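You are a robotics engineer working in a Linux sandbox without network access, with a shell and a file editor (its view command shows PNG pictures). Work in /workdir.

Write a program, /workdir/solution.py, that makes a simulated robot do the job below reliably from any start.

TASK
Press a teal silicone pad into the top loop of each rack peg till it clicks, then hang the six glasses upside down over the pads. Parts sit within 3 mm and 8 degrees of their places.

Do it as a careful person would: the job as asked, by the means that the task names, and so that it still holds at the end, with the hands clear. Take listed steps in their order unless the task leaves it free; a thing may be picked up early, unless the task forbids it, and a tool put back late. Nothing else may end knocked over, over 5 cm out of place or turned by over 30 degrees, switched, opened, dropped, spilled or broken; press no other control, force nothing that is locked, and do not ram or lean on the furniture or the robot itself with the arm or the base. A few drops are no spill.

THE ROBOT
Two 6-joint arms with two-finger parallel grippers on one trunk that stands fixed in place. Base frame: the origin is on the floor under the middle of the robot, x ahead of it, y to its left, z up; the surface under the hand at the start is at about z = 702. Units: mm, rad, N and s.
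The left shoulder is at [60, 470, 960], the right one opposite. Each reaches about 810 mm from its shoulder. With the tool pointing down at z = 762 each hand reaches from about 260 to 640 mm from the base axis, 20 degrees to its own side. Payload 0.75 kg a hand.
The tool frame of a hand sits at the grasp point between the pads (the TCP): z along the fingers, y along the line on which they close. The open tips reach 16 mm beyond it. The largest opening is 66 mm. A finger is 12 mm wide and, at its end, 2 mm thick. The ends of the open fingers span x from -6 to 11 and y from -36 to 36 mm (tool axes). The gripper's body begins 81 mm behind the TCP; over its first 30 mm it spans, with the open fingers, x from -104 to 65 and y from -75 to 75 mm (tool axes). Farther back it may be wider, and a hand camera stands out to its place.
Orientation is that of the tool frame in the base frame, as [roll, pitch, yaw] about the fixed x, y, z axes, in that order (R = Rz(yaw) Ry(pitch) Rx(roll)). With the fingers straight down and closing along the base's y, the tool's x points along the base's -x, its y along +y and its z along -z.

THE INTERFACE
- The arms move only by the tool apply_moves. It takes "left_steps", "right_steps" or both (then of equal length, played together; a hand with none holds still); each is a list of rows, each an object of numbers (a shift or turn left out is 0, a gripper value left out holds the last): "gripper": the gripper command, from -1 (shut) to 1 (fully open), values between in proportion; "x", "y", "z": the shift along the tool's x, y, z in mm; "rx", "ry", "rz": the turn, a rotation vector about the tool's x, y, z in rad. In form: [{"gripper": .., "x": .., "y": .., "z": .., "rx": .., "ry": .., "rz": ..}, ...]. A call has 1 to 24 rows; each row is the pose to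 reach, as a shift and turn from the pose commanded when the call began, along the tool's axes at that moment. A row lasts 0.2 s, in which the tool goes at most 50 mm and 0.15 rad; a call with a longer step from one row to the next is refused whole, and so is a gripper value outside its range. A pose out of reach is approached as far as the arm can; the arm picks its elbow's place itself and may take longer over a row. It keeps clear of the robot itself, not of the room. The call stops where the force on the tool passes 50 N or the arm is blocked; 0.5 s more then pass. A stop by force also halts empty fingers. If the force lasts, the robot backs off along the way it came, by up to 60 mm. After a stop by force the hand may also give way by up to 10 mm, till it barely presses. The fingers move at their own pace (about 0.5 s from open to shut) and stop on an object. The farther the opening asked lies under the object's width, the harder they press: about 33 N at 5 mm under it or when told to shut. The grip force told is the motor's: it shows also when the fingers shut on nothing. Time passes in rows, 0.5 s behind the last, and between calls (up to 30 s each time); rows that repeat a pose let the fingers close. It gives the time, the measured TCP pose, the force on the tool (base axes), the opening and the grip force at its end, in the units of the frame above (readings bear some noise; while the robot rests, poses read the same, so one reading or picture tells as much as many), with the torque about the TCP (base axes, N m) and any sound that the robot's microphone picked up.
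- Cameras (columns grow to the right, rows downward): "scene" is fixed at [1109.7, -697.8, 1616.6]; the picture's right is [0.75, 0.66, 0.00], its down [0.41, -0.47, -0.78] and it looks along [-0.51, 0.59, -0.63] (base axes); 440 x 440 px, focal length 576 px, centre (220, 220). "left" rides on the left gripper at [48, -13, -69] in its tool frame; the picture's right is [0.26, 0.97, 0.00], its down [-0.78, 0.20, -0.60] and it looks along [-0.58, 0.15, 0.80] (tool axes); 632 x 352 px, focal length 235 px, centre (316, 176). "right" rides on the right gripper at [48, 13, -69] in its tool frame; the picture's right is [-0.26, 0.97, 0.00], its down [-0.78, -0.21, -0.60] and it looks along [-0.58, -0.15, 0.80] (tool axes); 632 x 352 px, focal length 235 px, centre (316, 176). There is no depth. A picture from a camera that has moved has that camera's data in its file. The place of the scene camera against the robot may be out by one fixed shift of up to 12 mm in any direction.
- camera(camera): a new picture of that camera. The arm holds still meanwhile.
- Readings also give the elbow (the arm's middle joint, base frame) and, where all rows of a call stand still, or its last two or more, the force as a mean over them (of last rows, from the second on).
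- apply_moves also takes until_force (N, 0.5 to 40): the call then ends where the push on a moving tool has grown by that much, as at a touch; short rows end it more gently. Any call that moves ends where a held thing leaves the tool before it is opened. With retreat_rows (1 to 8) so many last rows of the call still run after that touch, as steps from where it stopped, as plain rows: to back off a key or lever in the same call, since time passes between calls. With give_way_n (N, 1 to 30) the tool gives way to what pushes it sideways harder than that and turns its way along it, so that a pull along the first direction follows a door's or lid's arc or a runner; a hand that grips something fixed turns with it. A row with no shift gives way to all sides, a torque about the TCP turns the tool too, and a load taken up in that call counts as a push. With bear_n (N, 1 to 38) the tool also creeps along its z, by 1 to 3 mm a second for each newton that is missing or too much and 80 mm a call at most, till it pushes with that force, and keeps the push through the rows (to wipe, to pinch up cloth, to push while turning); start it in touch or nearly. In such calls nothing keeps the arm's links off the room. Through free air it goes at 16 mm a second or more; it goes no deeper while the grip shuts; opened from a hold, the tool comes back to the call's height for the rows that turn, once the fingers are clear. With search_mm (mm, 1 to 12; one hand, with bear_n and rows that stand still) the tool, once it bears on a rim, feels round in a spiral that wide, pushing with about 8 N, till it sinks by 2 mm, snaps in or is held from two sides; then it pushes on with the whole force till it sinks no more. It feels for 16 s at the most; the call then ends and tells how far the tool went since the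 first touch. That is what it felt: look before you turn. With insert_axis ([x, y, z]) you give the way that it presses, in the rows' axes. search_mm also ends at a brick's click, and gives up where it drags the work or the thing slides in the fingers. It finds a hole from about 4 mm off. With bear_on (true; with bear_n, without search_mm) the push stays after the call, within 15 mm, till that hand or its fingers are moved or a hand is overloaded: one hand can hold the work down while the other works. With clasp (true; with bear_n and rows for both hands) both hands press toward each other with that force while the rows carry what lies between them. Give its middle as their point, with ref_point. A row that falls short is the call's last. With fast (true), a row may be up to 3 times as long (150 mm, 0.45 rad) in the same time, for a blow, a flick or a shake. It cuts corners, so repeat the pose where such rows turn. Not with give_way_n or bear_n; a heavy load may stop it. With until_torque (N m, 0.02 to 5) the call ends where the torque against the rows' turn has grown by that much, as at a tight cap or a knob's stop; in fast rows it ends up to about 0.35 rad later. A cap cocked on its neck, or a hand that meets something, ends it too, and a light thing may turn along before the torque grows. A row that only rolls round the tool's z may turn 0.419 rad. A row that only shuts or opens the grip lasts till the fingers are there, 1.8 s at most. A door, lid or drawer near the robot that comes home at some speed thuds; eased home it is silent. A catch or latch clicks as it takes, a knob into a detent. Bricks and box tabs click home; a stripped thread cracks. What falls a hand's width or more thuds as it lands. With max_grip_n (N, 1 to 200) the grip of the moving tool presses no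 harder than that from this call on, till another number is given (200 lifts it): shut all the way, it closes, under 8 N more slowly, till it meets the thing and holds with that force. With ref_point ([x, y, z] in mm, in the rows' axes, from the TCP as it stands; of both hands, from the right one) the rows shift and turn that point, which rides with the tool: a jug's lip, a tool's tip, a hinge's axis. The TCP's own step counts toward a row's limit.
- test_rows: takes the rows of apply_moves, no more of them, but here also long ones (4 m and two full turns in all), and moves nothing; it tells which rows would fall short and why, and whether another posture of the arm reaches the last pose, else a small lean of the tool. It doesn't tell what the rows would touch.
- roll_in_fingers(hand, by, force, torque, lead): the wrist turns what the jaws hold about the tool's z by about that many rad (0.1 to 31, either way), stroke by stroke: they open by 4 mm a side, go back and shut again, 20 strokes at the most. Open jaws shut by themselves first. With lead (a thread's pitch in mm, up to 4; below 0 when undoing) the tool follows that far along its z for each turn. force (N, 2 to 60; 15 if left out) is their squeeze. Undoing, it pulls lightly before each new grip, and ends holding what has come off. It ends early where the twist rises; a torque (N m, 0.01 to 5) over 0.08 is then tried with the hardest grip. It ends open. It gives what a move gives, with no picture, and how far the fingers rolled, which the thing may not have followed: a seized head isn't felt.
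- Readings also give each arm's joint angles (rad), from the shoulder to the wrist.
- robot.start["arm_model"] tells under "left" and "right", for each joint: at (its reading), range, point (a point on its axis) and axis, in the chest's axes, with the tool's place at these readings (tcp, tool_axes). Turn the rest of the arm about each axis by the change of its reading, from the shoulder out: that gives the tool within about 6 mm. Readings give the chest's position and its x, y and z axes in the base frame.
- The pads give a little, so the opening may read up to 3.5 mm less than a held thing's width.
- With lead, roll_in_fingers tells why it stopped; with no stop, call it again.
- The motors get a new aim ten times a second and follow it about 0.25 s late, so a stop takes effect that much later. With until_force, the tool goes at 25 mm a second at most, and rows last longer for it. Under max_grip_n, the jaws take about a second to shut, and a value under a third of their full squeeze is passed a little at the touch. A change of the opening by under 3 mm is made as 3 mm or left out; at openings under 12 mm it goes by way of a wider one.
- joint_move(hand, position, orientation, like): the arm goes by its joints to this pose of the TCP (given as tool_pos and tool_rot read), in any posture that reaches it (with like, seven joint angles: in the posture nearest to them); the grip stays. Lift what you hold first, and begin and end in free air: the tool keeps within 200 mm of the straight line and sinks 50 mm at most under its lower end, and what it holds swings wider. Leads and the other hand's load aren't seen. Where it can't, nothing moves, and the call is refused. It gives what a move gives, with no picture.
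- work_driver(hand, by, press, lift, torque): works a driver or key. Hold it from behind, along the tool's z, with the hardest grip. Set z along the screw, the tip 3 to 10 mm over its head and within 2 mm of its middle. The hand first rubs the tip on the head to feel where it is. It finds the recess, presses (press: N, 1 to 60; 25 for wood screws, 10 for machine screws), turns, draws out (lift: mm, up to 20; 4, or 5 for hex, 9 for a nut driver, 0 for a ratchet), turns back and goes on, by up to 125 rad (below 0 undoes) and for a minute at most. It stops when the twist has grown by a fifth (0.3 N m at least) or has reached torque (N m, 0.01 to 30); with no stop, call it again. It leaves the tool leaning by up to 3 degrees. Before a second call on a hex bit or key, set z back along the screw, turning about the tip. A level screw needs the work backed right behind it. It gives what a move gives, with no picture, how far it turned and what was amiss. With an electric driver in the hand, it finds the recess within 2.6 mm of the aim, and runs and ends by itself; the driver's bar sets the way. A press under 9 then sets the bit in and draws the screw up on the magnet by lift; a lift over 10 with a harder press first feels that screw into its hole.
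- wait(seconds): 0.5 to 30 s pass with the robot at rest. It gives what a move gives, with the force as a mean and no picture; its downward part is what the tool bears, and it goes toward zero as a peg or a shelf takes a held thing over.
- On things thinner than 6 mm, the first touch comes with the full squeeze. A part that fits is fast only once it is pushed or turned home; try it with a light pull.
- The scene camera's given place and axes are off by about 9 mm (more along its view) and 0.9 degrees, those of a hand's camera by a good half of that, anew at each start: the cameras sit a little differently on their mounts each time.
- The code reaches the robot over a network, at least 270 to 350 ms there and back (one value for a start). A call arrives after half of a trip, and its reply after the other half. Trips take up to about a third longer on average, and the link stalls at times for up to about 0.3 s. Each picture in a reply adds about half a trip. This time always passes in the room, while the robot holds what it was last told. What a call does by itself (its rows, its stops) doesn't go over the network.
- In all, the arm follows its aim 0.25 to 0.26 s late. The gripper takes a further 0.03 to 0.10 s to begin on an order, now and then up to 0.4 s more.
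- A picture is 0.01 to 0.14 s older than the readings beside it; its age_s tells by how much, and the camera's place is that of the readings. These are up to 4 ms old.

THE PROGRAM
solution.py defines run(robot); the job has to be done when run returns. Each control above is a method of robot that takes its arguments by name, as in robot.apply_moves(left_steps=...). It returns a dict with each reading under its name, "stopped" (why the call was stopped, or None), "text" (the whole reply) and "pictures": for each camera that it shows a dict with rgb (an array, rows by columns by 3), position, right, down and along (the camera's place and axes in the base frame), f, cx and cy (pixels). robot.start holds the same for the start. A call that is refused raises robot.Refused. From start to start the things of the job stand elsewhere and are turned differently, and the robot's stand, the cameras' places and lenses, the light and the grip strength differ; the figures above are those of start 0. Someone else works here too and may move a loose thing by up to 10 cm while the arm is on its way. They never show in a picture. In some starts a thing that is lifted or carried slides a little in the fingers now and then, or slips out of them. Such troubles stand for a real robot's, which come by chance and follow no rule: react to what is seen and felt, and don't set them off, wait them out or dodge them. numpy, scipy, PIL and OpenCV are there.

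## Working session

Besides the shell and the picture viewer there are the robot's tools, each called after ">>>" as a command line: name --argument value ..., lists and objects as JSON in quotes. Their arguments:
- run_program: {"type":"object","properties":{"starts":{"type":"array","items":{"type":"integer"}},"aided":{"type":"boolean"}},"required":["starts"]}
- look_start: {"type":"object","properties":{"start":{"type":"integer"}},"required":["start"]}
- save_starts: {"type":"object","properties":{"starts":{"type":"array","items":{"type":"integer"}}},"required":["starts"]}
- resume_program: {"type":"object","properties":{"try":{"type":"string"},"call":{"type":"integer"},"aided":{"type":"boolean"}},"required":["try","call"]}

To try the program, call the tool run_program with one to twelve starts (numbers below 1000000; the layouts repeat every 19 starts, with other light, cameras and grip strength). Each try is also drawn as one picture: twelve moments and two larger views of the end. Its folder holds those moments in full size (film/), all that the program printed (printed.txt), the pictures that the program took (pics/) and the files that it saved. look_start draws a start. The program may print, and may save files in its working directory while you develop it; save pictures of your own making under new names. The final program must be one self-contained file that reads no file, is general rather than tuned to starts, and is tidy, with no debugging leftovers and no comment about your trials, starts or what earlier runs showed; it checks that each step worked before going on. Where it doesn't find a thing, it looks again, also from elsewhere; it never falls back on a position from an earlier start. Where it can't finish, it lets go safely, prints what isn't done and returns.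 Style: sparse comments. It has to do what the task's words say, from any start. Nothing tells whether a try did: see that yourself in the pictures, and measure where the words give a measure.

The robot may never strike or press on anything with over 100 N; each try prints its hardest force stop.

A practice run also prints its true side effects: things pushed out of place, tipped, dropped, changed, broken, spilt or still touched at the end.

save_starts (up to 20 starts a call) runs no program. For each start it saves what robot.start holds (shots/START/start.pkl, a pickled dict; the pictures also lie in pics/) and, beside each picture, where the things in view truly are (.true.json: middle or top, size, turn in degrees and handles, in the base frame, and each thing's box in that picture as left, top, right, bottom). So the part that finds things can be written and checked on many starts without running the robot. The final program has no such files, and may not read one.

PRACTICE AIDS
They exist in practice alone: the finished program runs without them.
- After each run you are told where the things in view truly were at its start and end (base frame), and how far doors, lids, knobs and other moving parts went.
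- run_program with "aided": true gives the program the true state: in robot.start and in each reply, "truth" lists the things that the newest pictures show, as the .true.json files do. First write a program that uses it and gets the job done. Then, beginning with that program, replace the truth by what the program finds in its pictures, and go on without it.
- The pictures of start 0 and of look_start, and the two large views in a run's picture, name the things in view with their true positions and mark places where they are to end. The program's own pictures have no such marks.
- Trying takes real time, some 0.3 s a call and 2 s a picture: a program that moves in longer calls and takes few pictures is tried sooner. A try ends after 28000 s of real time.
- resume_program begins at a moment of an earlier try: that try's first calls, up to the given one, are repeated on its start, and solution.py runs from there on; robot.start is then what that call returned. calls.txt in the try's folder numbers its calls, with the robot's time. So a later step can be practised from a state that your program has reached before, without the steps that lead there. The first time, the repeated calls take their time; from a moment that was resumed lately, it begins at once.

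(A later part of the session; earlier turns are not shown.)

>>> run_program --starts '[4,9,13]' --aided true

```text
start 4: the program ran to its end; ended at 1476 s after 694 calls; force stops 1, the hardest at 50 N; side effects: glass rack is still touched; picture: runs/050_start4/film.png
truly, at the start (base frame, mm): embossed glass middle [339.0, 394.0, 750.0], turned -60.0 degrees; embossed glass middle [605.0, 467.0, 750.0], turned 13.0 degrees; embossed glass middle [403.0, 272.0, 750.0], turned 17.0 degrees; embossed glass middle [528.0, 153.0, 750.0], turned 37.0 degrees; embossed glass middle [530.0, 330.0, 750.0], turned 91.0 degrees; embossed glass middle [618.0, 228.0, 750.0], turned 114.0 degrees; silicone pad middle [541.0, -408.0, 706.0], turned 120.0 degrees; silicone pad middle [449.0, -84.0, 706.0], turned -94.0 degrees; silicone pad middle [425.0, -298.0, 706.0], turned -165.0 degrees; silicone pad middle [454.0, -168.0, 706.0], turned 59.0 degrees; silicone pad middle [658.0, -192.0, 706.0], turned -17.0 degrees; silicone pad middle [582.0, -270.0, 706.0], turned -53.0 degrees; glass rack middle [594.0, -22.0, 812.0], turned -74.0 degrees; drip tray middle [594.0, -22.0, 705.0], turned -74.0 degrees
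truly, at the end (base frame, mm): embossed glass middle [656.0, -31.0, 833.0], turned -93.0 degrees; embossed glass middle [673.0, -121.0, 833.0], turned 57.0 degrees; embossed glass middle [530.0, -54.0, 833.0], turned -34.0 degrees; embossed glass middle [513.0, 37.0, 833.0], turned 11.0 degrees; embossed glass middle [638.0, 60.0, 833.0], turned 82.0 degrees; embossed glass middle [546.0, -144.0, 833.0], turned -16.0 degrees; glass rack middle [591.0, -33.0, 812.0], turned -80.0 degrees; drip tray middle [590.0, -33.0, 705.0], turned -79.0 degrees; folded paper middle [735.0, -213.0, 704.0], its own corners [[662.0, -250.0, 698.0], [767.0, -227.0, 698.0], [745.0, -180.0, 698.0], [660.0, -245.0, 698.0]], 100% lying open; folded paper middle [655.0, -316.0, 703.0], its own corners [[640.0, -255.0, 711.0], [663.0, -379.0, 698.0], [670.0, -378.0, 698.0], [646.0, -254.0, 711.0]], 100% lying open; folded paper middle [722.0, -332.0, 706.0], its own corners [[661.0, -336.0, 704.0], [753.0, -349.0, 703.0], [752.0, -313.0, 701.0], [661.0, -331.0, 703.0]], 100% lying open; folded paper middle [712.0, -352.0, 701.0], its own corners [[713.0, -290.0, 698.0], [705.0, -414.0, 705.0], [712.0, -414.0, 705.0], [718.0, -291.0, 698.0]], 100% lying open; folded paper middle [750.0, -360.0, 701.0], its own corners [[747.0, -290.0, 698.0], [732.0, -399.0, 698.0], [767.0, -399.0, 698.0], [752.0, -290.0, 698.0]], 100% lying open; folded paper middle [734.0, -385.0, 709.0], its own corners [[672.0, -405.0, 709.0], [798.0, -371.0, 711.0], [796.0, -364.0, 710.0], [671.0, -400.0, 709.0]], 100% lying open; folded paper middle [785.0, -361.0, 703.0], its own corners [[777.0, -290.0, 709.0], [788.0, -432.0, 699.0], [795.0, -431.0, 699.0], [782.0, -290.0, 709.0]], 100% lying open; tall tea box middle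 [951.0, -277.0, 818.0], turned -40.0 degrees
truly, parts that move: bottle flip cap turns from 0 (shut) to 150 (open) degrees: 138.2 at the start, 138.2 to 138.2 on the way, 138.2 at the end
Gave up a step: row 1 steps farther than a row can; nothing moved
Gave up a step: the right arm was stopped in row 4 (right hand): the force on the tool passed its limit at 50 N (the readings are from after the stop); the commanded pose is now the measured one

start 9: the program ran to its end; ended at 1501 s after 676 calls; force stops 0; side effects: none; picture: runs/050_start9/film.png
truly, at the start (base frame, mm): embossed glass middle [459.0, 292.0, 764.0], turned -23.0 degrees; embossed glass middle [584.0, 236.0, 764.0], turned -82.0 degrees; embossed glass middle [435.0, 168.0, 764.0], turned -66.0 degrees; embossed glass middle [403.0, -25.0, 764.0], turned -168.0 degrees; embossed glass middle [708.0, 176.0, 764.0], turned 45.0 degrees; embossed glass middle [639.0, 39.0, 764.0], turned 82.0 degrees; silicone pad middle [406.0, -121.0, 720.0], turned 60.0 degrees; silicone pad middle [400.0, -209.0, 720.0], turned -142.0 degrees; silicone pad middle [198.0, -437.0, 720.0], turned -70.0 degrees; silicone pad middle [461.0, -389.0, 720.0], turned -159.0 degrees; silicone pad middle [387.0, -373.0, 720.0], turned 40.0 degrees; silicone pad middle [374.0, -303.0, 720.0], turned -49.0 degrees; glass rack middle [560.0, -154.0, 826.0], turned -97.0 degrees; drip tray middle [560.0, -154.0, 719.0], turned -97.0 degrees
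truly, at the end (base frame, mm): embossed glass middle [627.0, -173.0, 847.0], turned -129.0 degrees; embossed glass middle [640.0, -79.0, 847.0], turned -57.0 degrees; embossed glass middle [499.0, -154.0, 847.0], turned 130.0 degrees; embossed glass middle [612.0, -265.0, 847.0], turned 112.0 degrees; embossed glass middle [513.0, -60.0, 847.0], turned -67.0 degrees; embossed glass middle [484.0, -245.0, 847.0], turned 1.0 degrees; folded paper middle [502.0, -448.0, 717.0], its own corners [[513.0, -386.0, 724.0], [485.0, -509.0, 712.0], [492.0, -511.0, 712.0], [518.0, -387.0, 724.0]], 100% lying open; folded paper middle [541.0, -504.0, 715.0], its own corners [[566.0, -447.0, 712.0], [510.0, -558.0, 719.0], [517.0, -561.0, 719.0], [571.0, -449.0, 712.0]], 100% lying open; folded paper middle [558.0, -489.0, 719.0], its own corners [[500.0, -469.0, 717.0], [580.0, -517.0, 717.0], [594.0, -483.0, 715.0], [502.0, -464.0, 717.0]], 100% lying open; glass rack middle [564.0, -154.0, 826.0], turned -98.0 degrees
truly, parts that move: tea box flap turns from 0 (shut) to 160 (open) degrees: 109.4 at the start, 109.4 to 109.4 on the way, 109.4 at the end; left table drawer slides from 0 (shut) to 440 (open) mm: 60.2 at the start, 60.2 to 60.2 on the way, 60.2 at the end

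start 13: the program ran to its end; ended at 1902 s after 843 calls; force stops 4, the hardest at 50 N; side effects: none; picture: runs/050_start13/film.png
truly, at the start (base frame, mm): embossed glass middle [332.0, 488.0, 757.0], turned -32.0 degrees; embossed glass middle [673.0, 448.0, 757.0], turned -94.0 degrees; embossed glass middle [351.0, 362.0, 757.0], turned -69.0 degrees; embossed glass middle [348.0, 231.0, 757.0], turned -150.0 degrees; embossed glass middle [572.0, 375.0, 757.0], turned 95.0 degrees; embossed glass middle [683.0, 254.0, 757.0], turned -83.0 degrees; silicone pad middle [514.0, -230.0, 714.0], turned 104.0 degrees; silicone pad middle [573.0, -60.0, 714.0], turned -149.0 degrees; silicone pad middle [375.0, -251.0, 714.0], turned 134.0 degrees; silicone pad middle [396.0, 32.0, 714.0], turned 84.0 degrees; silicone pad middle [432.0, -67.0, 714.0], turned 12.0 degrees; silicone pad middle [516.0, -118.0, 714.0], turned 171.0 degrees; glass rack middle [536.0, 110.0, 818.0], turned -79.0 degrees; drip tray middle [536.0, 110.0, 713.0], turned -79.0 degrees; folded paper middle [574.0, -187.0, 711.0], its own corners [[564.0, -125.0, 719.0], [577.0, -251.0, 706.0], [584.0, -250.0, 706.0], [570.0, -124.0, 719.0]], 100% lying open; tea box flap middle [572.0, -287.0, 784.0], turned to 143.0 degrees (shut 0.0, open 160.0)
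truly, at the end (base frame, mm): embossed glass middle [592.0, 114.0, 838.0], turned -73.0 degrees; embossed glass middle [449.0, 179.0, 838.0], turned 156.0 degrees; embossed glass middle [466.0, 90.0, 838.0], turned 117.0 degrees; embossed glass middle [572.0, 204.0, 838.0], turned -51.0 degrees; embossed glass middle [610.0, 25.0, 838.0], turned 158.0 degrees; embossed glass middle [499.0, -3.0, 838.0], turned 136.0 degrees; tea box flap middle [569.0, -284.0, 774.0], turned to 143.0 degrees (shut 0.0, open 160.0); crisp box middle [537.0, -438.0, 729.0], turned -100.0 degrees
truly, parts that move: tea box flap turns from 0 (shut) to 160 (open) degrees: 143 at the start, 143 to 143 on the way, 143 at the end; left table drawer slides from 0 (shut) to 440 (open) mm: 38.2 at the start, 38.2 to 38.2 on the way, 38.2 at the end; bottle flip cap turns from 0 (shut) to 150 (open) degrees: 131 at the start, 131 to 131 on the way, 131 at the end
Gave up a step: no pad shows under a glass
Not done: 1 glasses aren't hung
```

```bash
cd /workdir; cat > F <<'EOF'
#!/bin/bash
# F run : failures and ends of each start
for d in /workdir/runs/${1}*; do echo "== $(basename $d)"; grep 'FAILED\|END\| ! \|slide: off' $d/log.txt | grep -v 'None snap' | sed 's/  */ /g; s/\[ /[/g; s/(the readings.*//; s/hand out of reach, approached as far as the arm can/OOR/' | cut -c1-140; done
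EOF
chmod +x F; ./F 050; ./L 050_start4 | tail -22 | cut -c1-140
```

```text
== 050_start13
199 467 slide: off 435.77 [538.31 107.08] 11.02
218 516 slide: off 7.64 [371.52 -221.4 ] -18.42
624 1418 ! stopped in row 12 (right hand): the force on the tool passed its limit at 50 N 
624 1418 FAILED the right arm was stopped in row 12 (right hand): the force on the tool passed its limit at 50 N 
667 1512 ! stopped in row 8 (right hand): the force on the tool passed its limit at 50 N 
667 1512 FAILED the right arm was stopped in row 8 (right hand): the force on the tool passed its limit at 50 N 
677 1534 ! stopped in row 5 (right hand): the force on the tool passed its limit at 50 N 
677 1534 FAILED the right arm was stopped in row 5 (right hand): the force on the tool passed its limit at 50 N 
720 1627 ! stopped in row 5 (right hand): the force on the tool passed its limit at 50 N 
720 1627 FAILED the right arm was stopped in row 5 (right hand): the force on the tool passed its limit at 50 N 
741 1671 FAILED no pad shows under a glass
795 1786 FAILED no pad shows under a glass
816 1829 FAILED no pad shows under a glass
824 1852 slide: off 326.91 [442.11 -160.62] -9.34
839 1893 slide: off 8.91 [529.55 107.84] 10.8
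843 1902 END [0.2 1.02 0.55 0.25 0.57]
== 050_start4
150 334 slide: off 385.21 [593.91 -25.6 ] 15.72
168 377 slide: off 12.28 [390.38 -157.34] -43.96
683 1447 slide: off 378.84 [394.1 -157.11] -43.12
694 1475 ! stopped in row 4 (right hand): the force on the tool passed its limit at 50 N 
694 1475 END [0.95 0.44 0.94 1.47 0.29 1.03]
== 050_start9
130 295 slide: off 276.58 [560.89 -151.95] -6.81
145 329 slide: off 1.17 [398.54 -231.14] -47.34
279 606 FAILED a pad doesn't sit right between the fingers
297 639 FAILED the right arm finds no clear way
657 1458 slide: off 268.52 [403.14 -226.21] -46.82
672 1493 slide: off 9.11 [564.85 -152.33] -8.49
676 1501 END [1.38 0.84 0.57 0.49 0.48 1.12]
673 1426 detour 0.02
676 1431 hung [-0.31 0.71 1.83] [0.52 -0.42] 0.52 off [0.42 0.12]
676 1431 TRUEOFF 4 [0. 0.] err [0.42 0.12] tilt 180 rack [(395.0, -153.0, -133.0)]
677 1434 hang 5 30.0 6.13 0.88
677 1434 detour 0.03
680 1440 hung [-1.29 1.8 2.16] [0.46 0. ] 0.57 off [0.99 -0.29]
680 1440 TRUEOFF 5 [1.91 0.58] err [-0.93 -0.87] tilt 180 rack [(395.0, -153.0, -133.0)]
683 1447 by pads [0. 0. -0.34 -0.16 1.07 0. ] [0.93]
683 1447 true glass rack [395.0, -153.0, 812.0] est-true [-0.56 -0.85 -1.84] tilt 0 yaw -133.0
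683 1447 slide: off 378.84 [394.1 -157.11] -43.12
683 1447 true tray [393.0, -153.0, 705.0] est-true [1.44 -0.86 -1.34] tilt 0 yaw -133.0
683 1447 hold -20.0 10.0 90.0 10.14 15
688 1459 lag [-7.52 -6.49 -5.66] lead [7.52 6.49] 1 5.7 [-19.5 -14.9 3.5]
689 1464 lag [7.31 -7.6 -7.28] lead [0.2 14.08] 1 5.5 [-19.4 -13.5 1.8]
690 1469 lag [9.1 -11.56 -11.37] lead [-8.89 25.64] 1 4.4 [-19.3 -14.7 -1.9]
691 1471 lag [15.97 -28.76 -11.44] lead [-20.41 35. ] 0.5 4.4 [-13.7 -16.6 -1.7]
692 1473 lag [5.83 -8.4 -11.73] lead [-26.24 35. ] 1 4.4 [19.8 2. -0.2]
693 1473 detour 0.15
694 1475 ! stopped in row 4 (right hand): the force on the tool passed its limit at 50 N (the readings are from after the stop); the command
694 1475 END [0.95 0.44 0.94 1.47 0.29 1.03]
Gave up a step: row 1 steps farther than a row can; nothing moved
Gave up a step: the right arm was stopped in row 4 (right hand): the force on the tool passed its limit at 50 N (the readings are from after
```

View /workdir/runs/050_start13/film.png

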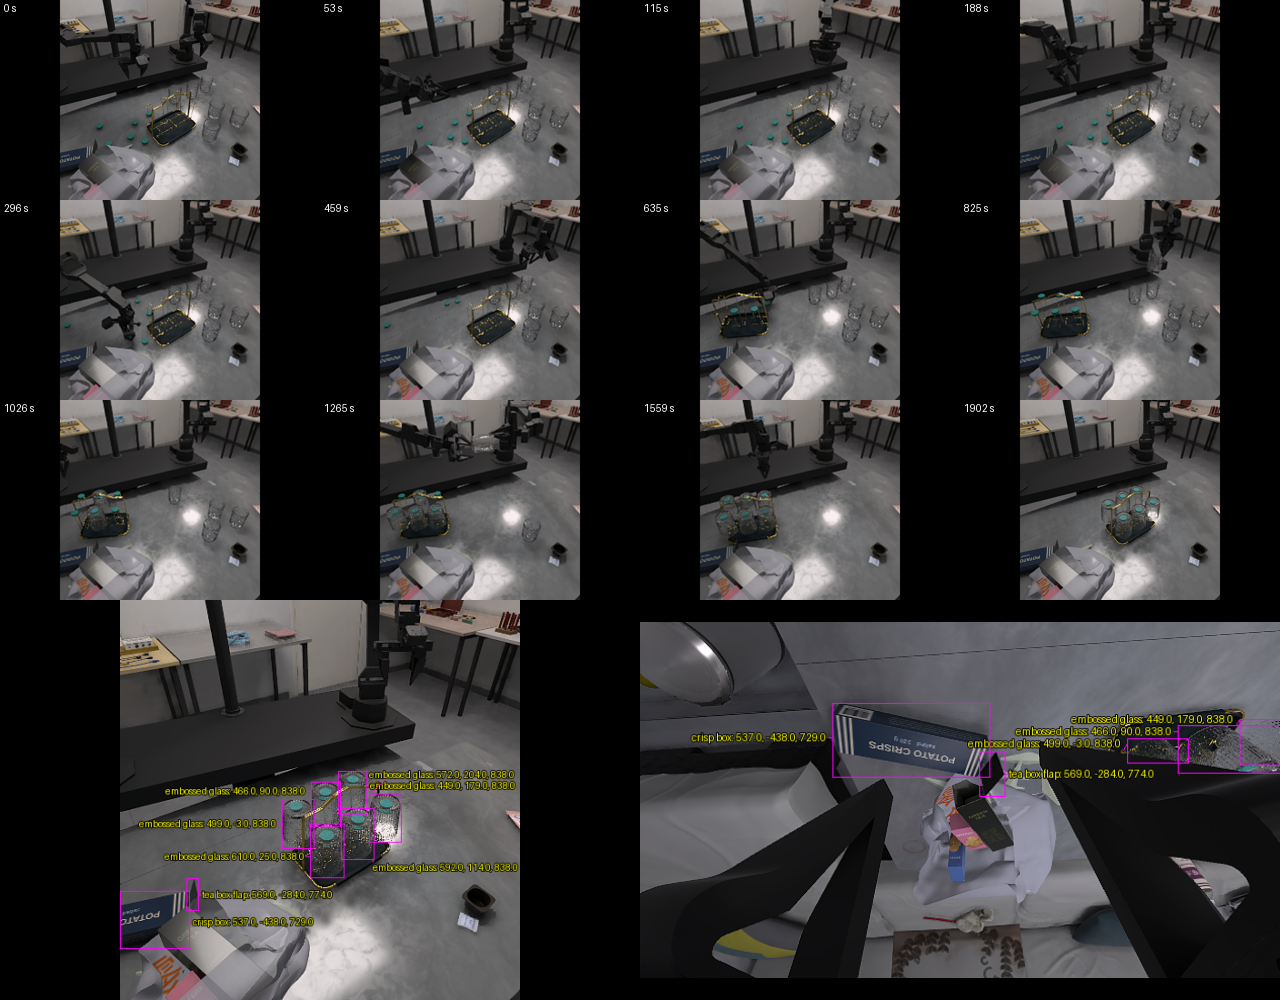

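```bash
cd /workdir && ls src && wc -l src/*.py && cat build.py && cat ed.py && cat debug.py
```

```text
a_geometry.py
b_arm.py
c_image.py
d_rack.py
e_pad.py
f_glass.py
g_room.py
h_cell.py
i_pads.py
j_slide.py
k_glasses.py
z_run.py
  126 src/a_geometry.py
  166 src/b_arm.py
  129 src/c_image.py
  185 src/d_rack.py
   58 src/e_pad.py
  103 src/f_glass.py
   46 src/g_room.py
  224 src/h_cell.py
  137 src/i_pads.py
  106 src/j_slide.py
  209 src/k_glasses.py
   59 src/z_run.py
 1548 total
"""build.py [test.py]: joins src/*.py (and a test) into solution.py; 'final' strips the LOG lines"""
import glob,sys,re
final='final' in sys.argv
parts=[open(f).read().rstrip('\n') for f in sorted(glob.glob('/workdir/src/*.py'))]
txt='\n\n\n'.join(parts)+'\n'
if final:
    txt=''.join(l for l in txt.splitlines(True) if not re.match(r'\s*(LOG|KEEP|TRUE|SAVE|CHECK|FINAL)\(',l))
else:
    txt+='\n\n'+open('/workdir/debug.py').read()
    open('/workdir/lib.py','w').write(txt)
    for a in sys.argv[1:]: txt+='\n\n'+open(a).read()
open('/workdir/solution.py','w').write(txt)
compile(txt,'solution.py','exec')
def sub(f,*pairs):
    f='/workdir/'+f; s=open(f).read()
    for a,b in pairs:
        assert a in s,(f,a); s=s.replace(a,b)
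    open(f,'w').write(s)
def cut(f,a,b,new):
    f='/workdir/'+f; s=open(f).read(); i=s.index(a); j=s.index(b,i+1) if b else len(s)
    open(f,'w').write(s[:i]+new+s[j:])
import pickle as _pk, os as _os
np.set_printoptions(precision=2,suppress=True,linewidth=200)
_S=dict(n=0,t=0,last=None,robot=None,quiet=False)
def LOG(*a):
    if _S['quiet']: return
    a=[round(float(v),2) if isinstance(v,(float,np.floating)) else v for v in a]
    if _S['robot'] is None: print(*a); return
    with open('log.txt','a') as f: print('%d %.0f'%(_S['n'],_S['t']),*a,file=f)
def KEEP(tag,**k):
    if _S['robot'] is None: return
    with open('keep.pkl','ab') as f: _pk.dump(dict({a:tuple(b) if isinstance(b,View) else b for a,b in k.items()},tag=tag,n=_S['n'],truth=things(),W=_S.get('W')),f)
def SAVE(cell,tag=''):
    robots={s:a.robot for s,a in cell.arms.items()}
    for a in cell.arms.values(): a.robot=None
    n=_S['n']; _pk.dump(dict(vars(cell),arms={s:vars(a) for s,a in cell.arms.items()},left=0,right=0,estimate={k:v for k,v in vars(cell.estimate).items() if k!='arms'},_W=_S.get('W')),open('state_%d.pkl'%n,'wb')); LOG('SAVED',n,tag)
    for s,a in cell.arms.items(): a.robot=robots[s]
def LOAD(robot,folder,n,cls=None):
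    d=_pk.load(open('/workdir/runs/%s/state_%d.pkl'%(folder,n),'rb')); _S['n']=n; robot.start=robot.wait(seconds=.5); cell=(cls or Cell)(robot)
    for s,a in cell.arms.items(): vars(a).update(d['arms'][s],robot=robot); a.read(robot.start)
    vars(cell.estimate).update(d['estimate']); _S['W']=d['_W']
    vars(cell).update({k:v for k,v in d.items() if k not in ('arms','left','right','estimate','_W')}); return cell
def gauge(cell):
    t=_S['robot'].start.get('truth')
    if not t: return
    t=[x for x in (t['things'] if isinstance(t,dict) else t) if x['name']=='glass rack'][0]; _S['W']=cell.rack@inv(pose(turn(2,(t['yaw']+90)*DEG),(*t['centre'][:2],t['foot_top_z'][0]))); LOG('gauge',_S['W'][:3,3],heading_of(_S['W'][:3,0])/DEG,'size',t['size'][0]/2.62)
def things(name=''):
    t=(_S['last'] or {}).get('truth') or []; t=t['things'] if isinstance(t,dict) else t
    return [x for x in t if name in x['name']]
def TRUE(name,near,tag=''):
    L=things(name)
    if L:
        W=_S.get('W',np.eye(4)); t=min(L,key=lambda t:norm(place(W,t['centre'])-near)); LOG('  true',tag,name,t['centre'],'est-true',near-place(W,t['centre']),'tilt',t['tilt'],'yaw',t.get('yaw')); return t
def kept(folder):
    out=[]
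    with open(folder+'/keep.pkl','rb') as f:
        while True:
            try: out.append(_pk.load(f))
            except EOFError: return out
class Spy:
    def __init__(s,r): s._r=r; s.start=r.start; s.Refused=r.Refused; _S['robot']=s; _S['last']=r.start
    def __getattr__(s,k):
        def f(**kw):
            _S['n']+=1; r=getattr(s._r,k)(**kw); _S['t']=r.get('time',_S['t'])
            if r.get('pictures'):
                _S['last']=r; _S['pads']=(_S.get('pads',[])+[t['centre'] for t in things('silicone') if t['centre'][2]>850])
            if k=='apply_moves' and _S.get('trace'):
                with open('trace.pkl','ab') as f: _pk.dump((_S['n'],kw,{a:b for a,b in r.items() if a not in('pictures','truth','text')}),f)
            if r.get('stopped') or r.get('heard'): LOG('  !',r.get('stopped'),r.get('heard'))
            for key in r:
                if 'reach' in key: LOG('  !',key,r[key])
            return r
        return f
if 'run' in globals():
    _run=run
    def run(robot): _run(Spy(robot))
VERBOSE=False
def draw(rgb,uv,box=None,k=2,gamma=.7,r=1.):
    x0,y0,x1,y1=box or (0,0,rgb.shape[1],rgb.shape[0])
    im=cv2.warpAffine((255*(rgb/255.)**gamma).astype(np.uint8),np.array([[k,0,(.5-x0)*k-.5],[0,k,(.5-y0)*k-.5]],float),(int((x1-x0)*k),int((y1-y0)*k)),flags=cv2.INTER_CUBIC)
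    for U,c in zip(uv if isinstance(uv,list) else [uv],((255,0,0),(0,255,0),(0,120,255),(255,255,0))):
        for u in U.reshape(-1,2): cv2.circle(im,tuple(np.round(((u-[x0,y0]+.5)*k-.5)*16).clip(-99999,99999).astype(int).tolist()),int(16*r),c,-1,cv2.LINE_AA,4)
    return im
def CHECK(peg,seen,off):
    G=things('embossed'); W=_S.get('W')
    if not G or W is None or not _S.get('pads'): return
    g=min(G,key=lambda t:norm((place(W,t['centre'])-seen[:3,3])[:2])); p=min(_S['pads'][::-1],key=lambda p:round(norm(np.subtract(p,g['centre'])[:2])/30))
    d=(W[:3,:3]@np.subtract(p,g['centre'])*[1,1,0])@seen[:3,:2]
    LOG('  TRUEOFF',peg,d,'err',None if off is None else off@seen[:3,:2]-d,'tilt',g['tilt'],'rack',[(*t['centre'][:2],t['yaw']) for t in things('glass rack')])
def FINAL():
    pass
```

```bash
cd /workdir && cat src/a_geometry.py src/b_arm.py src/c_image.py
```

```text
import itertools
from collections import namedtuple

import cv2
import numpy as np
from scipy import ndimage
from scipy.optimize import least_squares
from scipy.spatial import cKDTree
from scipy.spatial.transform import Rotation

DEG = np.pi / 180
X, Y, Z = np.eye(3)
SIDES = ("left", "right")


class Failed(Exception):
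    pass


# ---- Geometry

def norm(v):
    return np.linalg.norm(v, axis=-1)


def unit(v):
    return np.asarray(v) / (norm(v)[..., None] + 1e-12)


def pose(rot=np.eye(3), at=(0, 0, 0)):
    rot, at = np.asarray(rot), np.asarray(at)
    out = np.zeros(np.broadcast_shapes(rot.shape[:-2], at.shape[:-1]) + (4, 4))
    out[..., :3, :3], out[..., :3, 3], out[..., 3, 3] = rot[..., :3, :3], at, 1
    return out


def shift(by):
    return pose(at=by)


def turn(axis, angle):
    out = np.zeros(np.shape(angle) + (4, 4))
    i, j = (axis + 1) % 3, (axis + 2) % 3
    out[..., axis, axis] = out[..., 3, 3] = 1
    out[..., i, i] = out[..., j, j] = np.cos(angle)
    out[..., j, i], out[..., i, j] = np.sin(angle), -np.sin(angle)
    return out


def inv(frame):
    back = np.swapaxes(frame[..., :3, :3], -1, -2)
    return pose(back, -(back @ frame[..., :3, 3:])[..., 0])


def place(frame, points):
    points = np.asarray(points, float)
    moved = points @ np.swapaxes(frame[..., :3, :3], -1, -2)
    return moved + (frame[..., :3, 3] if points.ndim == 1 else frame[..., None, :3, 3])


def twist(step):
    return pose(Rotation.from_rotvec(step[..., :3]).as_matrix(), step[..., 3:6])


def untwist(frame):
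    return np.concatenate([Rotation.from_matrix(frame[..., :3, :3]).as_rotvec(), frame[..., :3, 3]], -1)


def blend(a, b, share):
    return a @ twist(np.multiply.outer(share, untwist(inv(a) @ b)))


def aim(heading, dip, roll=0.0):
    """The tool points along heading, dip below the level; at roll 0 its camera is underneath."""
    return turn(2, heading) @ turn(1, np.pi / 2 + dip) @ turn(2, roll)


def frame_along(axis, at):
    side = unit(np.cross(Y if abs(axis[1]) < 0.9 else X, axis))
    return pose(np.c_[side, np.cross(axis, side), axis], at)


def heading_of(v):
    return np.arctan2(v[..., 1], v[..., 0])


def angle_between(a, b):
    return np.arccos(np.clip((unit(a) * unit(b)).sum(-1), -1, 1))


def ring(radius, height, count):
    t = np.arange(count) * 2 * np.pi / count
    return np.c_[radius * np.cos(t), radius * np.sin(t), np.full(count, height)]


def grid(*axes):
    return np.stack(np.meshgrid(*axes, indexing="ij"), -1).reshape(-1, len(axes)).astype(float)


# ---- Kinematics

SHOULDER = {"left": np.array([60.0, 470, 960]), "right": np.array([60.0, -470, 960])}
MIRROR = {"left": -1, "right": 1}
UPPER_ARM, FOREARM, HAND = np.array([59.55, 0, 300]), 300.0, 199.7
LOWEST = np.array([-3.05, -1.815, 0.3, -3.05, 0.2, -3.05])
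HIGHEST = np.array([3.05, 1.22, 3.1, 3.05, 2.199, 3.05])


def links(side, q):
    """Frames of the elbow, the wrist and the tool."""
    s, q = MIRROR[side], np.moveaxis(q, -1, 0)
    elbow = shift(SHOULDER[side]) @ turn(2, s * q[0]) @ turn(1, q[1]) @ shift(UPPER_ARM)
    wrist = elbow @ turn(1, q[2]) @ shift(FOREARM * Z)
    return elbow, wrist, wrist @ turn(2, s * q[3]) @ turn(1, q[4]) @ turn(2, s * q[5]) @ shift(HAND * Z)


def inverse(side, tool):
    """Joint angles with the elbow up; NaN out of reach."""
    s, upper, crook = MIRROR[side], norm(UPPER_ARM), np.arctan2(UPPER_ARM[0], UPPER_ARM[2])
    w = tool[..., :3, 3] - HAND * tool[..., :3, 2] - SHOULDER[side]
    cos = (norm(w) ** 2 - upper ** 2 - FOREARM ** 2) / (2 * upper * FOREARM)
    bend = np.arccos(np.where(np.abs(cos) <= 1, cos, np.nan))
    lift = np.arctan2(norm(w[..., :2]), w[..., 2]) - np.arctan2(FOREARM * np.sin(bend), upper + FOREARM * cos)
    m = inv(turn(2, heading_of(w)) @ turn(1, lift + bend)) @ tool
    return np.stack([s * heading_of(w), lift - crook, bend + crook, s * np.arctan2(m[..., 1, 2], m[..., 0, 2]),
                     np.arccos(np.clip(m[..., 2, 2], -1, 1)), s * np.arctan2(m[..., 2, 1], -m[..., 2, 0])], -1)
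# ---- Arms

OPEN = 66.0
TIP = np.array([2.8, 0, 16])
STIFFNESS = np.array([43, 265, 227, 78, 37, 10.4]) * 1e3


def nominal_eye(side):
    s = -MIRROR[side]
    u, _, v = np.linalg.svd([[0.256 * s, -0.7757, -0.5768], [0.967, 0.2054 * s, 0.1528 * s], [0, -0.5968, 0.8025]])
    return pose(u @ v, [48, -13.1 * s, -69.6 - 0.8 * s])


class Arm:
    """Moves in true coordinates: it allows for its mount, its joints' zero errors, their sag and their sticking."""

    def __init__(self, robot, side):
        self.robot, self.side = robot, side
        self.zero, self.mount, self.eye = np.zeros(6), np.eye(4), nominal_eye(side)
        self.lean, self.heard = np.zeros(6), ""
        self.pad = self.glass = None  # the pose of what it holds, in the tool's frame
        self.read(robot.start)
        self.goal = self.q

    def read(self, reply):
        told = np.delete(reply[self.side + "_joint angles"], 2)
        tool = pose(Rotation.from_euler("xyz", reply[self.side + "_tool_rot"]).as_matrix(),
                    reply[self.side + "_tool_pos"])
        fine = inverse(self.side, pose(blend(tool, links(self.side, told)[2], 0.5), tool[:3, 3]))
        self.q = fine if np.abs(fine - told).max() < 0.02 else told
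        self.width = reply[self.side + "_width"]
        self.force = np.array(reply[self.side + "_force"])
        self.stopped = reply.get("stopped")
        self.heard += str(reply.get("heard", ""))

    def forward(self, q):
        return self.mount @ links(self.side, q + self.zero)[2]

    def inverse(self, tool):
        return inverse(self.side, inv(self.mount) @ tool) - self.zero

    @property
    def tool(self):
        return self.forward(self.q)

    @property
    def camera(self):
        return self.tool @ self.eye

    def leeway(self, tools):
        """How far the joints stay from their limits at these poses; negative out of reach."""
        q = self.inverse(tools)
        return np.nan_to_num(np.minimum(q - LOWEST, HIGHEST - q).min(-1), nan=-1.0)

    def rates(self, q, point):
        """How a point of the tool moves with each joint."""
        return (place(self.forward(q + 1e-4 * np.eye(6)), point) - place(self.forward(q), point)) / 1e-4

    def friction(self, q):
        """By how much each joint sticks, and by how much it sags."""
        reach = norm((links(self.side, q)[1][:3, 3] - SHOULDER[self.side])[:2])
        play = np.array([5.5, max(0.027 * reach - 2, 3), 6.5, 1, 1, 4.5])
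        return play * 0.8e-3, np.array([0, 0.027 * reach + 2, 13, 0, 0, 0]) * 1e-3

    def follow(self, path, loaded=False, rest=2, width=None):
        """Plays joint angles as rows, counted from where the arm is or, if it is loaded, from its last goal."""
        path = list(path) + [path[-1]] * rest
        if not loaded:
            self.goal = self.q
        while path:
            origin = inv(links(self.side, self.goal + self.lean - self.friction(self.goal)[1])[2])
            rows, step = [], np.zeros(6)
            while path and len(rows) < 24 and norm(step[:3]) < 1.8:
                q = path.pop(0)
                play, sag = self.friction(q)
                self.lean, self.goal = np.clip(self.lean + play * (q - self.goal) / 0.002, -play, play), q
                step = untwist(origin @ links(self.side, q + self.lean - sag)[2])
                rows.append(dict(zip(("rx", "ry", "rz", "x", "y", "z"), step.tolist())))
            if width is not None:
                rows[0]["gripper"] = float(2 * width / OPEN - 1)
            self.read(self.robot.apply_moves(**{self.side + "_steps": rows}))
            if self.stopped:
                self.goal = self.q
                raise Failed(f"the {self.side} arm was {self.stopped}")

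    def pace(self, dense, speed):
        """Rows along a finely sampled joint path, eased at both ends; speed in mm/s."""
        if not np.abs(np.diff(dense, axis=0)).max() < 0.6:
            raise Failed(f"the {self.side} arm can't reach")
        tools = self.forward(dense)
        steps = untwist(inv(tools[:-1]) @ tools[1:])
        along = np.r_[0, np.cumsum(np.maximum(norm(steps[:, 3:]), 340 * norm(steps[:, :3])) + 1e-6)]
        for count in itertools.count(1):
            rate = np.minimum(np.minimum(np.arange(1, count + 1), np.arange(count, 0, -1)) / 3, 1)
            if rate.sum() * speed * 0.2 >= along[-1]:
                at = np.cumsum(rate) / rate.sum() * along[-1]
                return np.stack([np.interp(at, along, joint) for joint in dense.T], -1)

    def line(self, *tools, speed=120, loaded=False, width=None):
        stops = (self.forward(self.goal if loaded else self.q),) + tools
        dense = np.vstack([self.inverse(blend(a, b, np.linspace(0, 1, 16))) for a, b in zip(stops, tools)])
        self.follow(self.pace(dense, speed), loaded, width=width)

    def swing(self, tool):
        self.follow(self.pace(np.linspace(self.q, self.inverse(tool), 24), 200))

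    def rise(self, by, speed=70):
        self.line(shift(by * Z) @ self.tool, speed=speed)

    def settle(self, tool, within, part=shift(TIP)):
        """Brings a part of the tool to its place, within so much along its axes. The wrist, which sticks least,
        does the last bit."""
        target, ease = (tool @ part)[:3, 3], 1e-3 * np.array([0.25, 0.12, 0.2, 1, 1, 0.1])
        for slack in np.linspace(1, 2.2, 13):
            now = self.tool @ part
            miss = target - now[:3, 3]
            if norm(miss @ now[:3, :3] / within) < slack:
                break
            if norm(miss) > 4 or norm(untwist(inv(self.tool) @ tool)[:3]) > 1.5 * DEG:
                self.line(tool, speed=40)
            else:
                rates = self.rates(self.q, part[:3, 3]) * ease[:, None]
                self.follow([self.q + ease * (rates @ np.linalg.solve(rates.T @ rates + 2e-4 * np.eye(3), miss))])
        LOG('    settle', round((slack - 1) * 10), miss @ now[:3, :3]) if slack > 1.65 else 0

    def lower(self, tool, beyond=12):
        """Goes down toward a pose till the load rests on something. Tells whether it does."""
        self.line(shift(12 * Z) @ tool, speed=70)
        for depth in range(1, beyond + 6, 2):
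            self.line(shift(-depth * Z) @ tool, speed=15, loaded=True)
            if self.tool[2, 3] > tool[2, 3] - depth + 4:
                return True
        return False

    def push(self, tool, force):
        """Winds up the soft joints so that the fingertips, held at this pose, press with this force."""
        q = self.inverse(tool)
        self.follow(self.pace(np.linspace(self.goal, q + self.rates(q, TIP) @ force / STIFFNESS, 8), 20), True)

    def drag(self, tools):
        """Leads a load along these poses, keeping ahead of it by as much as the soft joints give."""
        lead = np.zeros(3)
        for part in np.array_split(tools, -(-len(tools) // 4)) + [tools[-1:]]:
            for share in (1, 0.5, 0):
                if self.leeway(shift(share * lead) @ part).min() > 0:
                    self.line(*(shift(share * lead) @ part), speed=45, loaded=True)
                    break
            lead = np.clip((self.forward(self.goal) - self.tool)[:3, 3], -35, 35) * [1, 1, 0]
            LOG('  lag', (self.tool - part[-1])[:3, 3], 'lead', lead[:2], share, self.width, self.force)

    def relax(self):
        self.follow([self.q], loaded=True)

    def grip(self, width):
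        self.follow([self.goal], True, 3, width)
        return self.width

    def release(self, width):
        self.pad = self.glass = None
        for _ in range(3):
            if self.grip(width) > width - 0.7:
                break

    def look(self):
        rgb = np.asarray(self.robot.camera(camera=self.side)["pictures"][self.side]["rgb"], np.uint8)
        return View(rgb, self.camera, finger_mask(self.eye, self.width))
# ---- Pictures

FOCAL, CENTRE = 235.2, np.array([315.5, 175.5])
View = namedtuple("View", "rgb camera hidden")


def project(camera, points):
    local = place(inv(camera), points)
    return local[..., :2] / np.maximum(local[..., 2:], 1) * FOCAL + CENTRE


def rays(camera, pixels):
    flat = (np.asarray(pixels) - CENTRE) / FOCAL
    return unit(np.concatenate([flat, np.ones_like(flat[..., :1])], -1)) @ camera[:3, :3].T


def on_level(camera, pixels, height):
    ray = rays(camera, pixels)
    return camera[:3, 3] + ray * (height - camera[2, 3]) / np.minimum(ray[..., 2:], -1e-3)


def in_view(pixels, border=3):
    return (np.abs(pixels - CENTRE) < CENTRE - border).all(-1)


def sample(image, pixels):
    where = np.ascontiguousarray(pixels, np.float32).reshape(len(pixels), -1, 2)
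    out = cv2.remap(image, where, None, cv2.INTER_LINEAR, borderMode=cv2.BORDER_REPLICATE)
    return out.reshape(pixels.shape[:-1] + image.shape[2:])


def blur(image, sigma):
    return cv2.GaussianBlur(image, (0, 0), sigma)


def grey(rgb):
    return rgb.astype(np.float32).mean(2)


def balanced(rgb):
    image = rgb.astype(np.float32)
    some = image[::4, ::4].reshape(-1, 3)
    cast = np.median(some[some.sum(1) >= np.median(some.sum(1))], 0) + 1
    return image * np.clip(cast.mean() / cast, 0.8, 1.25)


def across(camera, points, tangents):
    """Pixels of points on curves, and the curves' normals in the picture."""
    pixels = project(camera, points)
    return pixels, unit(project(camera, points + 0.5 * tangents) - pixels)[..., ::-1] * [1, -1]


def peak_offset(before, peak, after):
    return 0.5 * (before - after) / np.minimum(before - 2 * peak + after, -1e-9)


def search(scorers, spread, count=1500):
    """Cross-entropy search about zero, one round for each scorer."""
    random = np.random.default_rng(0)
    mean, cov = np.zeros(len(spread)), spread if np.ndim(spread) == 2 else np.diag(np.square(spread))
    for score in scorers:
        tried = random.multivariate_normal(mean, cov, count)
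        best = tried[np.argsort(-score(tried))[:count // 20]]
        mean, cov = best.mean(0), 1.4 * np.cov(best.T)
    return best[0]


# ---- The camera's place on the hand, from the fingers' edges

def finger_edges(width):
    points, tangents = [], []
    for s in (-1, 1):
        for start, way, steps in (((7.77, width / 2 + 1.97, 16), (-0.203, -0.437, 1), -np.linspace(2, 26, 12)),
                                  ((7.77, width / 2, 16), (-9.8, 0, 0), np.linspace(0.15, 0.85, 6)),
                                  ((-2.03, width / 2, 16), (-0.362, 0.101, -1), np.linspace(2, 56, 18))):
            points.append((start + np.outer(steps, way)) * [1, s, 1])
            tangents.append(np.tile(unit(way) * [-s, -1, -s], (len(steps), 1)))
    return np.vstack(points), np.vstack(tangents)


def finger_mask(eye, width, grow=5):
    mask = np.zeros((352, 632), np.uint8)
    for s in (-1, 1):
        corners = [(x, s * y, 16 - t) for t in (0, 30, 60) for x in (7.8 + 0.203 * t, -2 - 0.362 * t)
                   for y in (width / 2 + 0.101 * t, width / 2 + 2 + 0.437 * t)]
        corners += [(x, s * (width / 2 + y), -60) for x in (-30, 15) for y in (8, 42)]
        cv2.fillConvexPoly(mask, cv2.convexHull(np.int32(np.clip(project(eye, corners), -3000, 3000))), 1)
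    return cv2.dilate(mask, np.ones((2 * grow + 1,) * 2, np.uint8)) > 0


def rising_edges(image, pixels, normals, reach):
    steps, along = np.arange(-reach - 3, reach + 3.01, 0.5), normals[:, ::-1] * [1, -1]
    profile = np.mean([sample(image, (pixels + a * along)[:, None] + steps[:, None] * normals[:, None])
                       for a in (-1.5, -0.5, 0.5, 1.5)], 0)
    rise, i = ndimage.gaussian_filter1d(profile, 2, axis=1, order=1, mode="nearest"), np.arange(len(pixels))
    j = np.argmax(rise[:, 6:-6] / (profile[:, 3:-9] + 15), 1) + 6
    for _ in range(3):
        j = np.clip(j + (rise[i, j + 1] > rise[i, j]) - (rise[i, j - 1] > rise[i, j]), 2, len(steps) - 3)
    a, b, c = rise[i, j - 1], rise[i, j], rise[i, j + 1]
    found = (b > 1.2) & (b >= a) & (b > c) & in_view(pixels, 5)
    return found, pixels + (steps[j] + 0.5 * np.clip(peak_offset(a, b, c), -1, 1))[:, None] * normals


def fit_eye(side, pictures, widths):
    nominal, spread = nominal_eye(side), np.array([0.012] * 3 + [5, 5, 6.5])
    views = [(grey(rgb), *finger_edges(width)) for rgb, width in zip(pictures, widths)]

    def contrast(steps, sigma):
        total = 0
        for image, points, tangents in views:
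            soft = blur(np.log(np.minimum(image, 110) + 15), sigma * 0.6)
            pixels, out = project(nominal @ twist(steps), points), sigma * across(nominal, points, tangents)[1]
            total += np.clip(sample(soft, pixels + out) - sample(soft, pixels - out), -0.1, 0.6).mean(1)
        return total

    def misfit(step, matches):
        gaps = [((project(nominal @ twist(step), points) - seen) * normals).sum(1) for points, seen, normals in matches]
        return np.concatenate(gaps + [0.4 * step / spread])

    step = search([lambda s, sigma=sigma: contrast(s, sigma) for sigma in (14, 10, 7, 5, 3.5, 2.5, 2)], spread, 2000)
    for reach in (8, 4, 2):
        matches = []
        for image, points, tangents in views:
            pixels, normals = across(nominal @ twist(step), points, tangents)
            found, seen = rising_edges(image, pixels, normals, reach)
            matches.append((points[found], seen[found], normals[found]))
        fit = least_squares(misfit, step, loss="soft_l1", f_scale=reach / 6, x_scale=spread, args=(matches,))
        step = fit.x
    return nominal @ twist(step), (np.abs(fit.fun[:-6]) < 0.5).sum() / sum(len(view[1]) for view in views)
```

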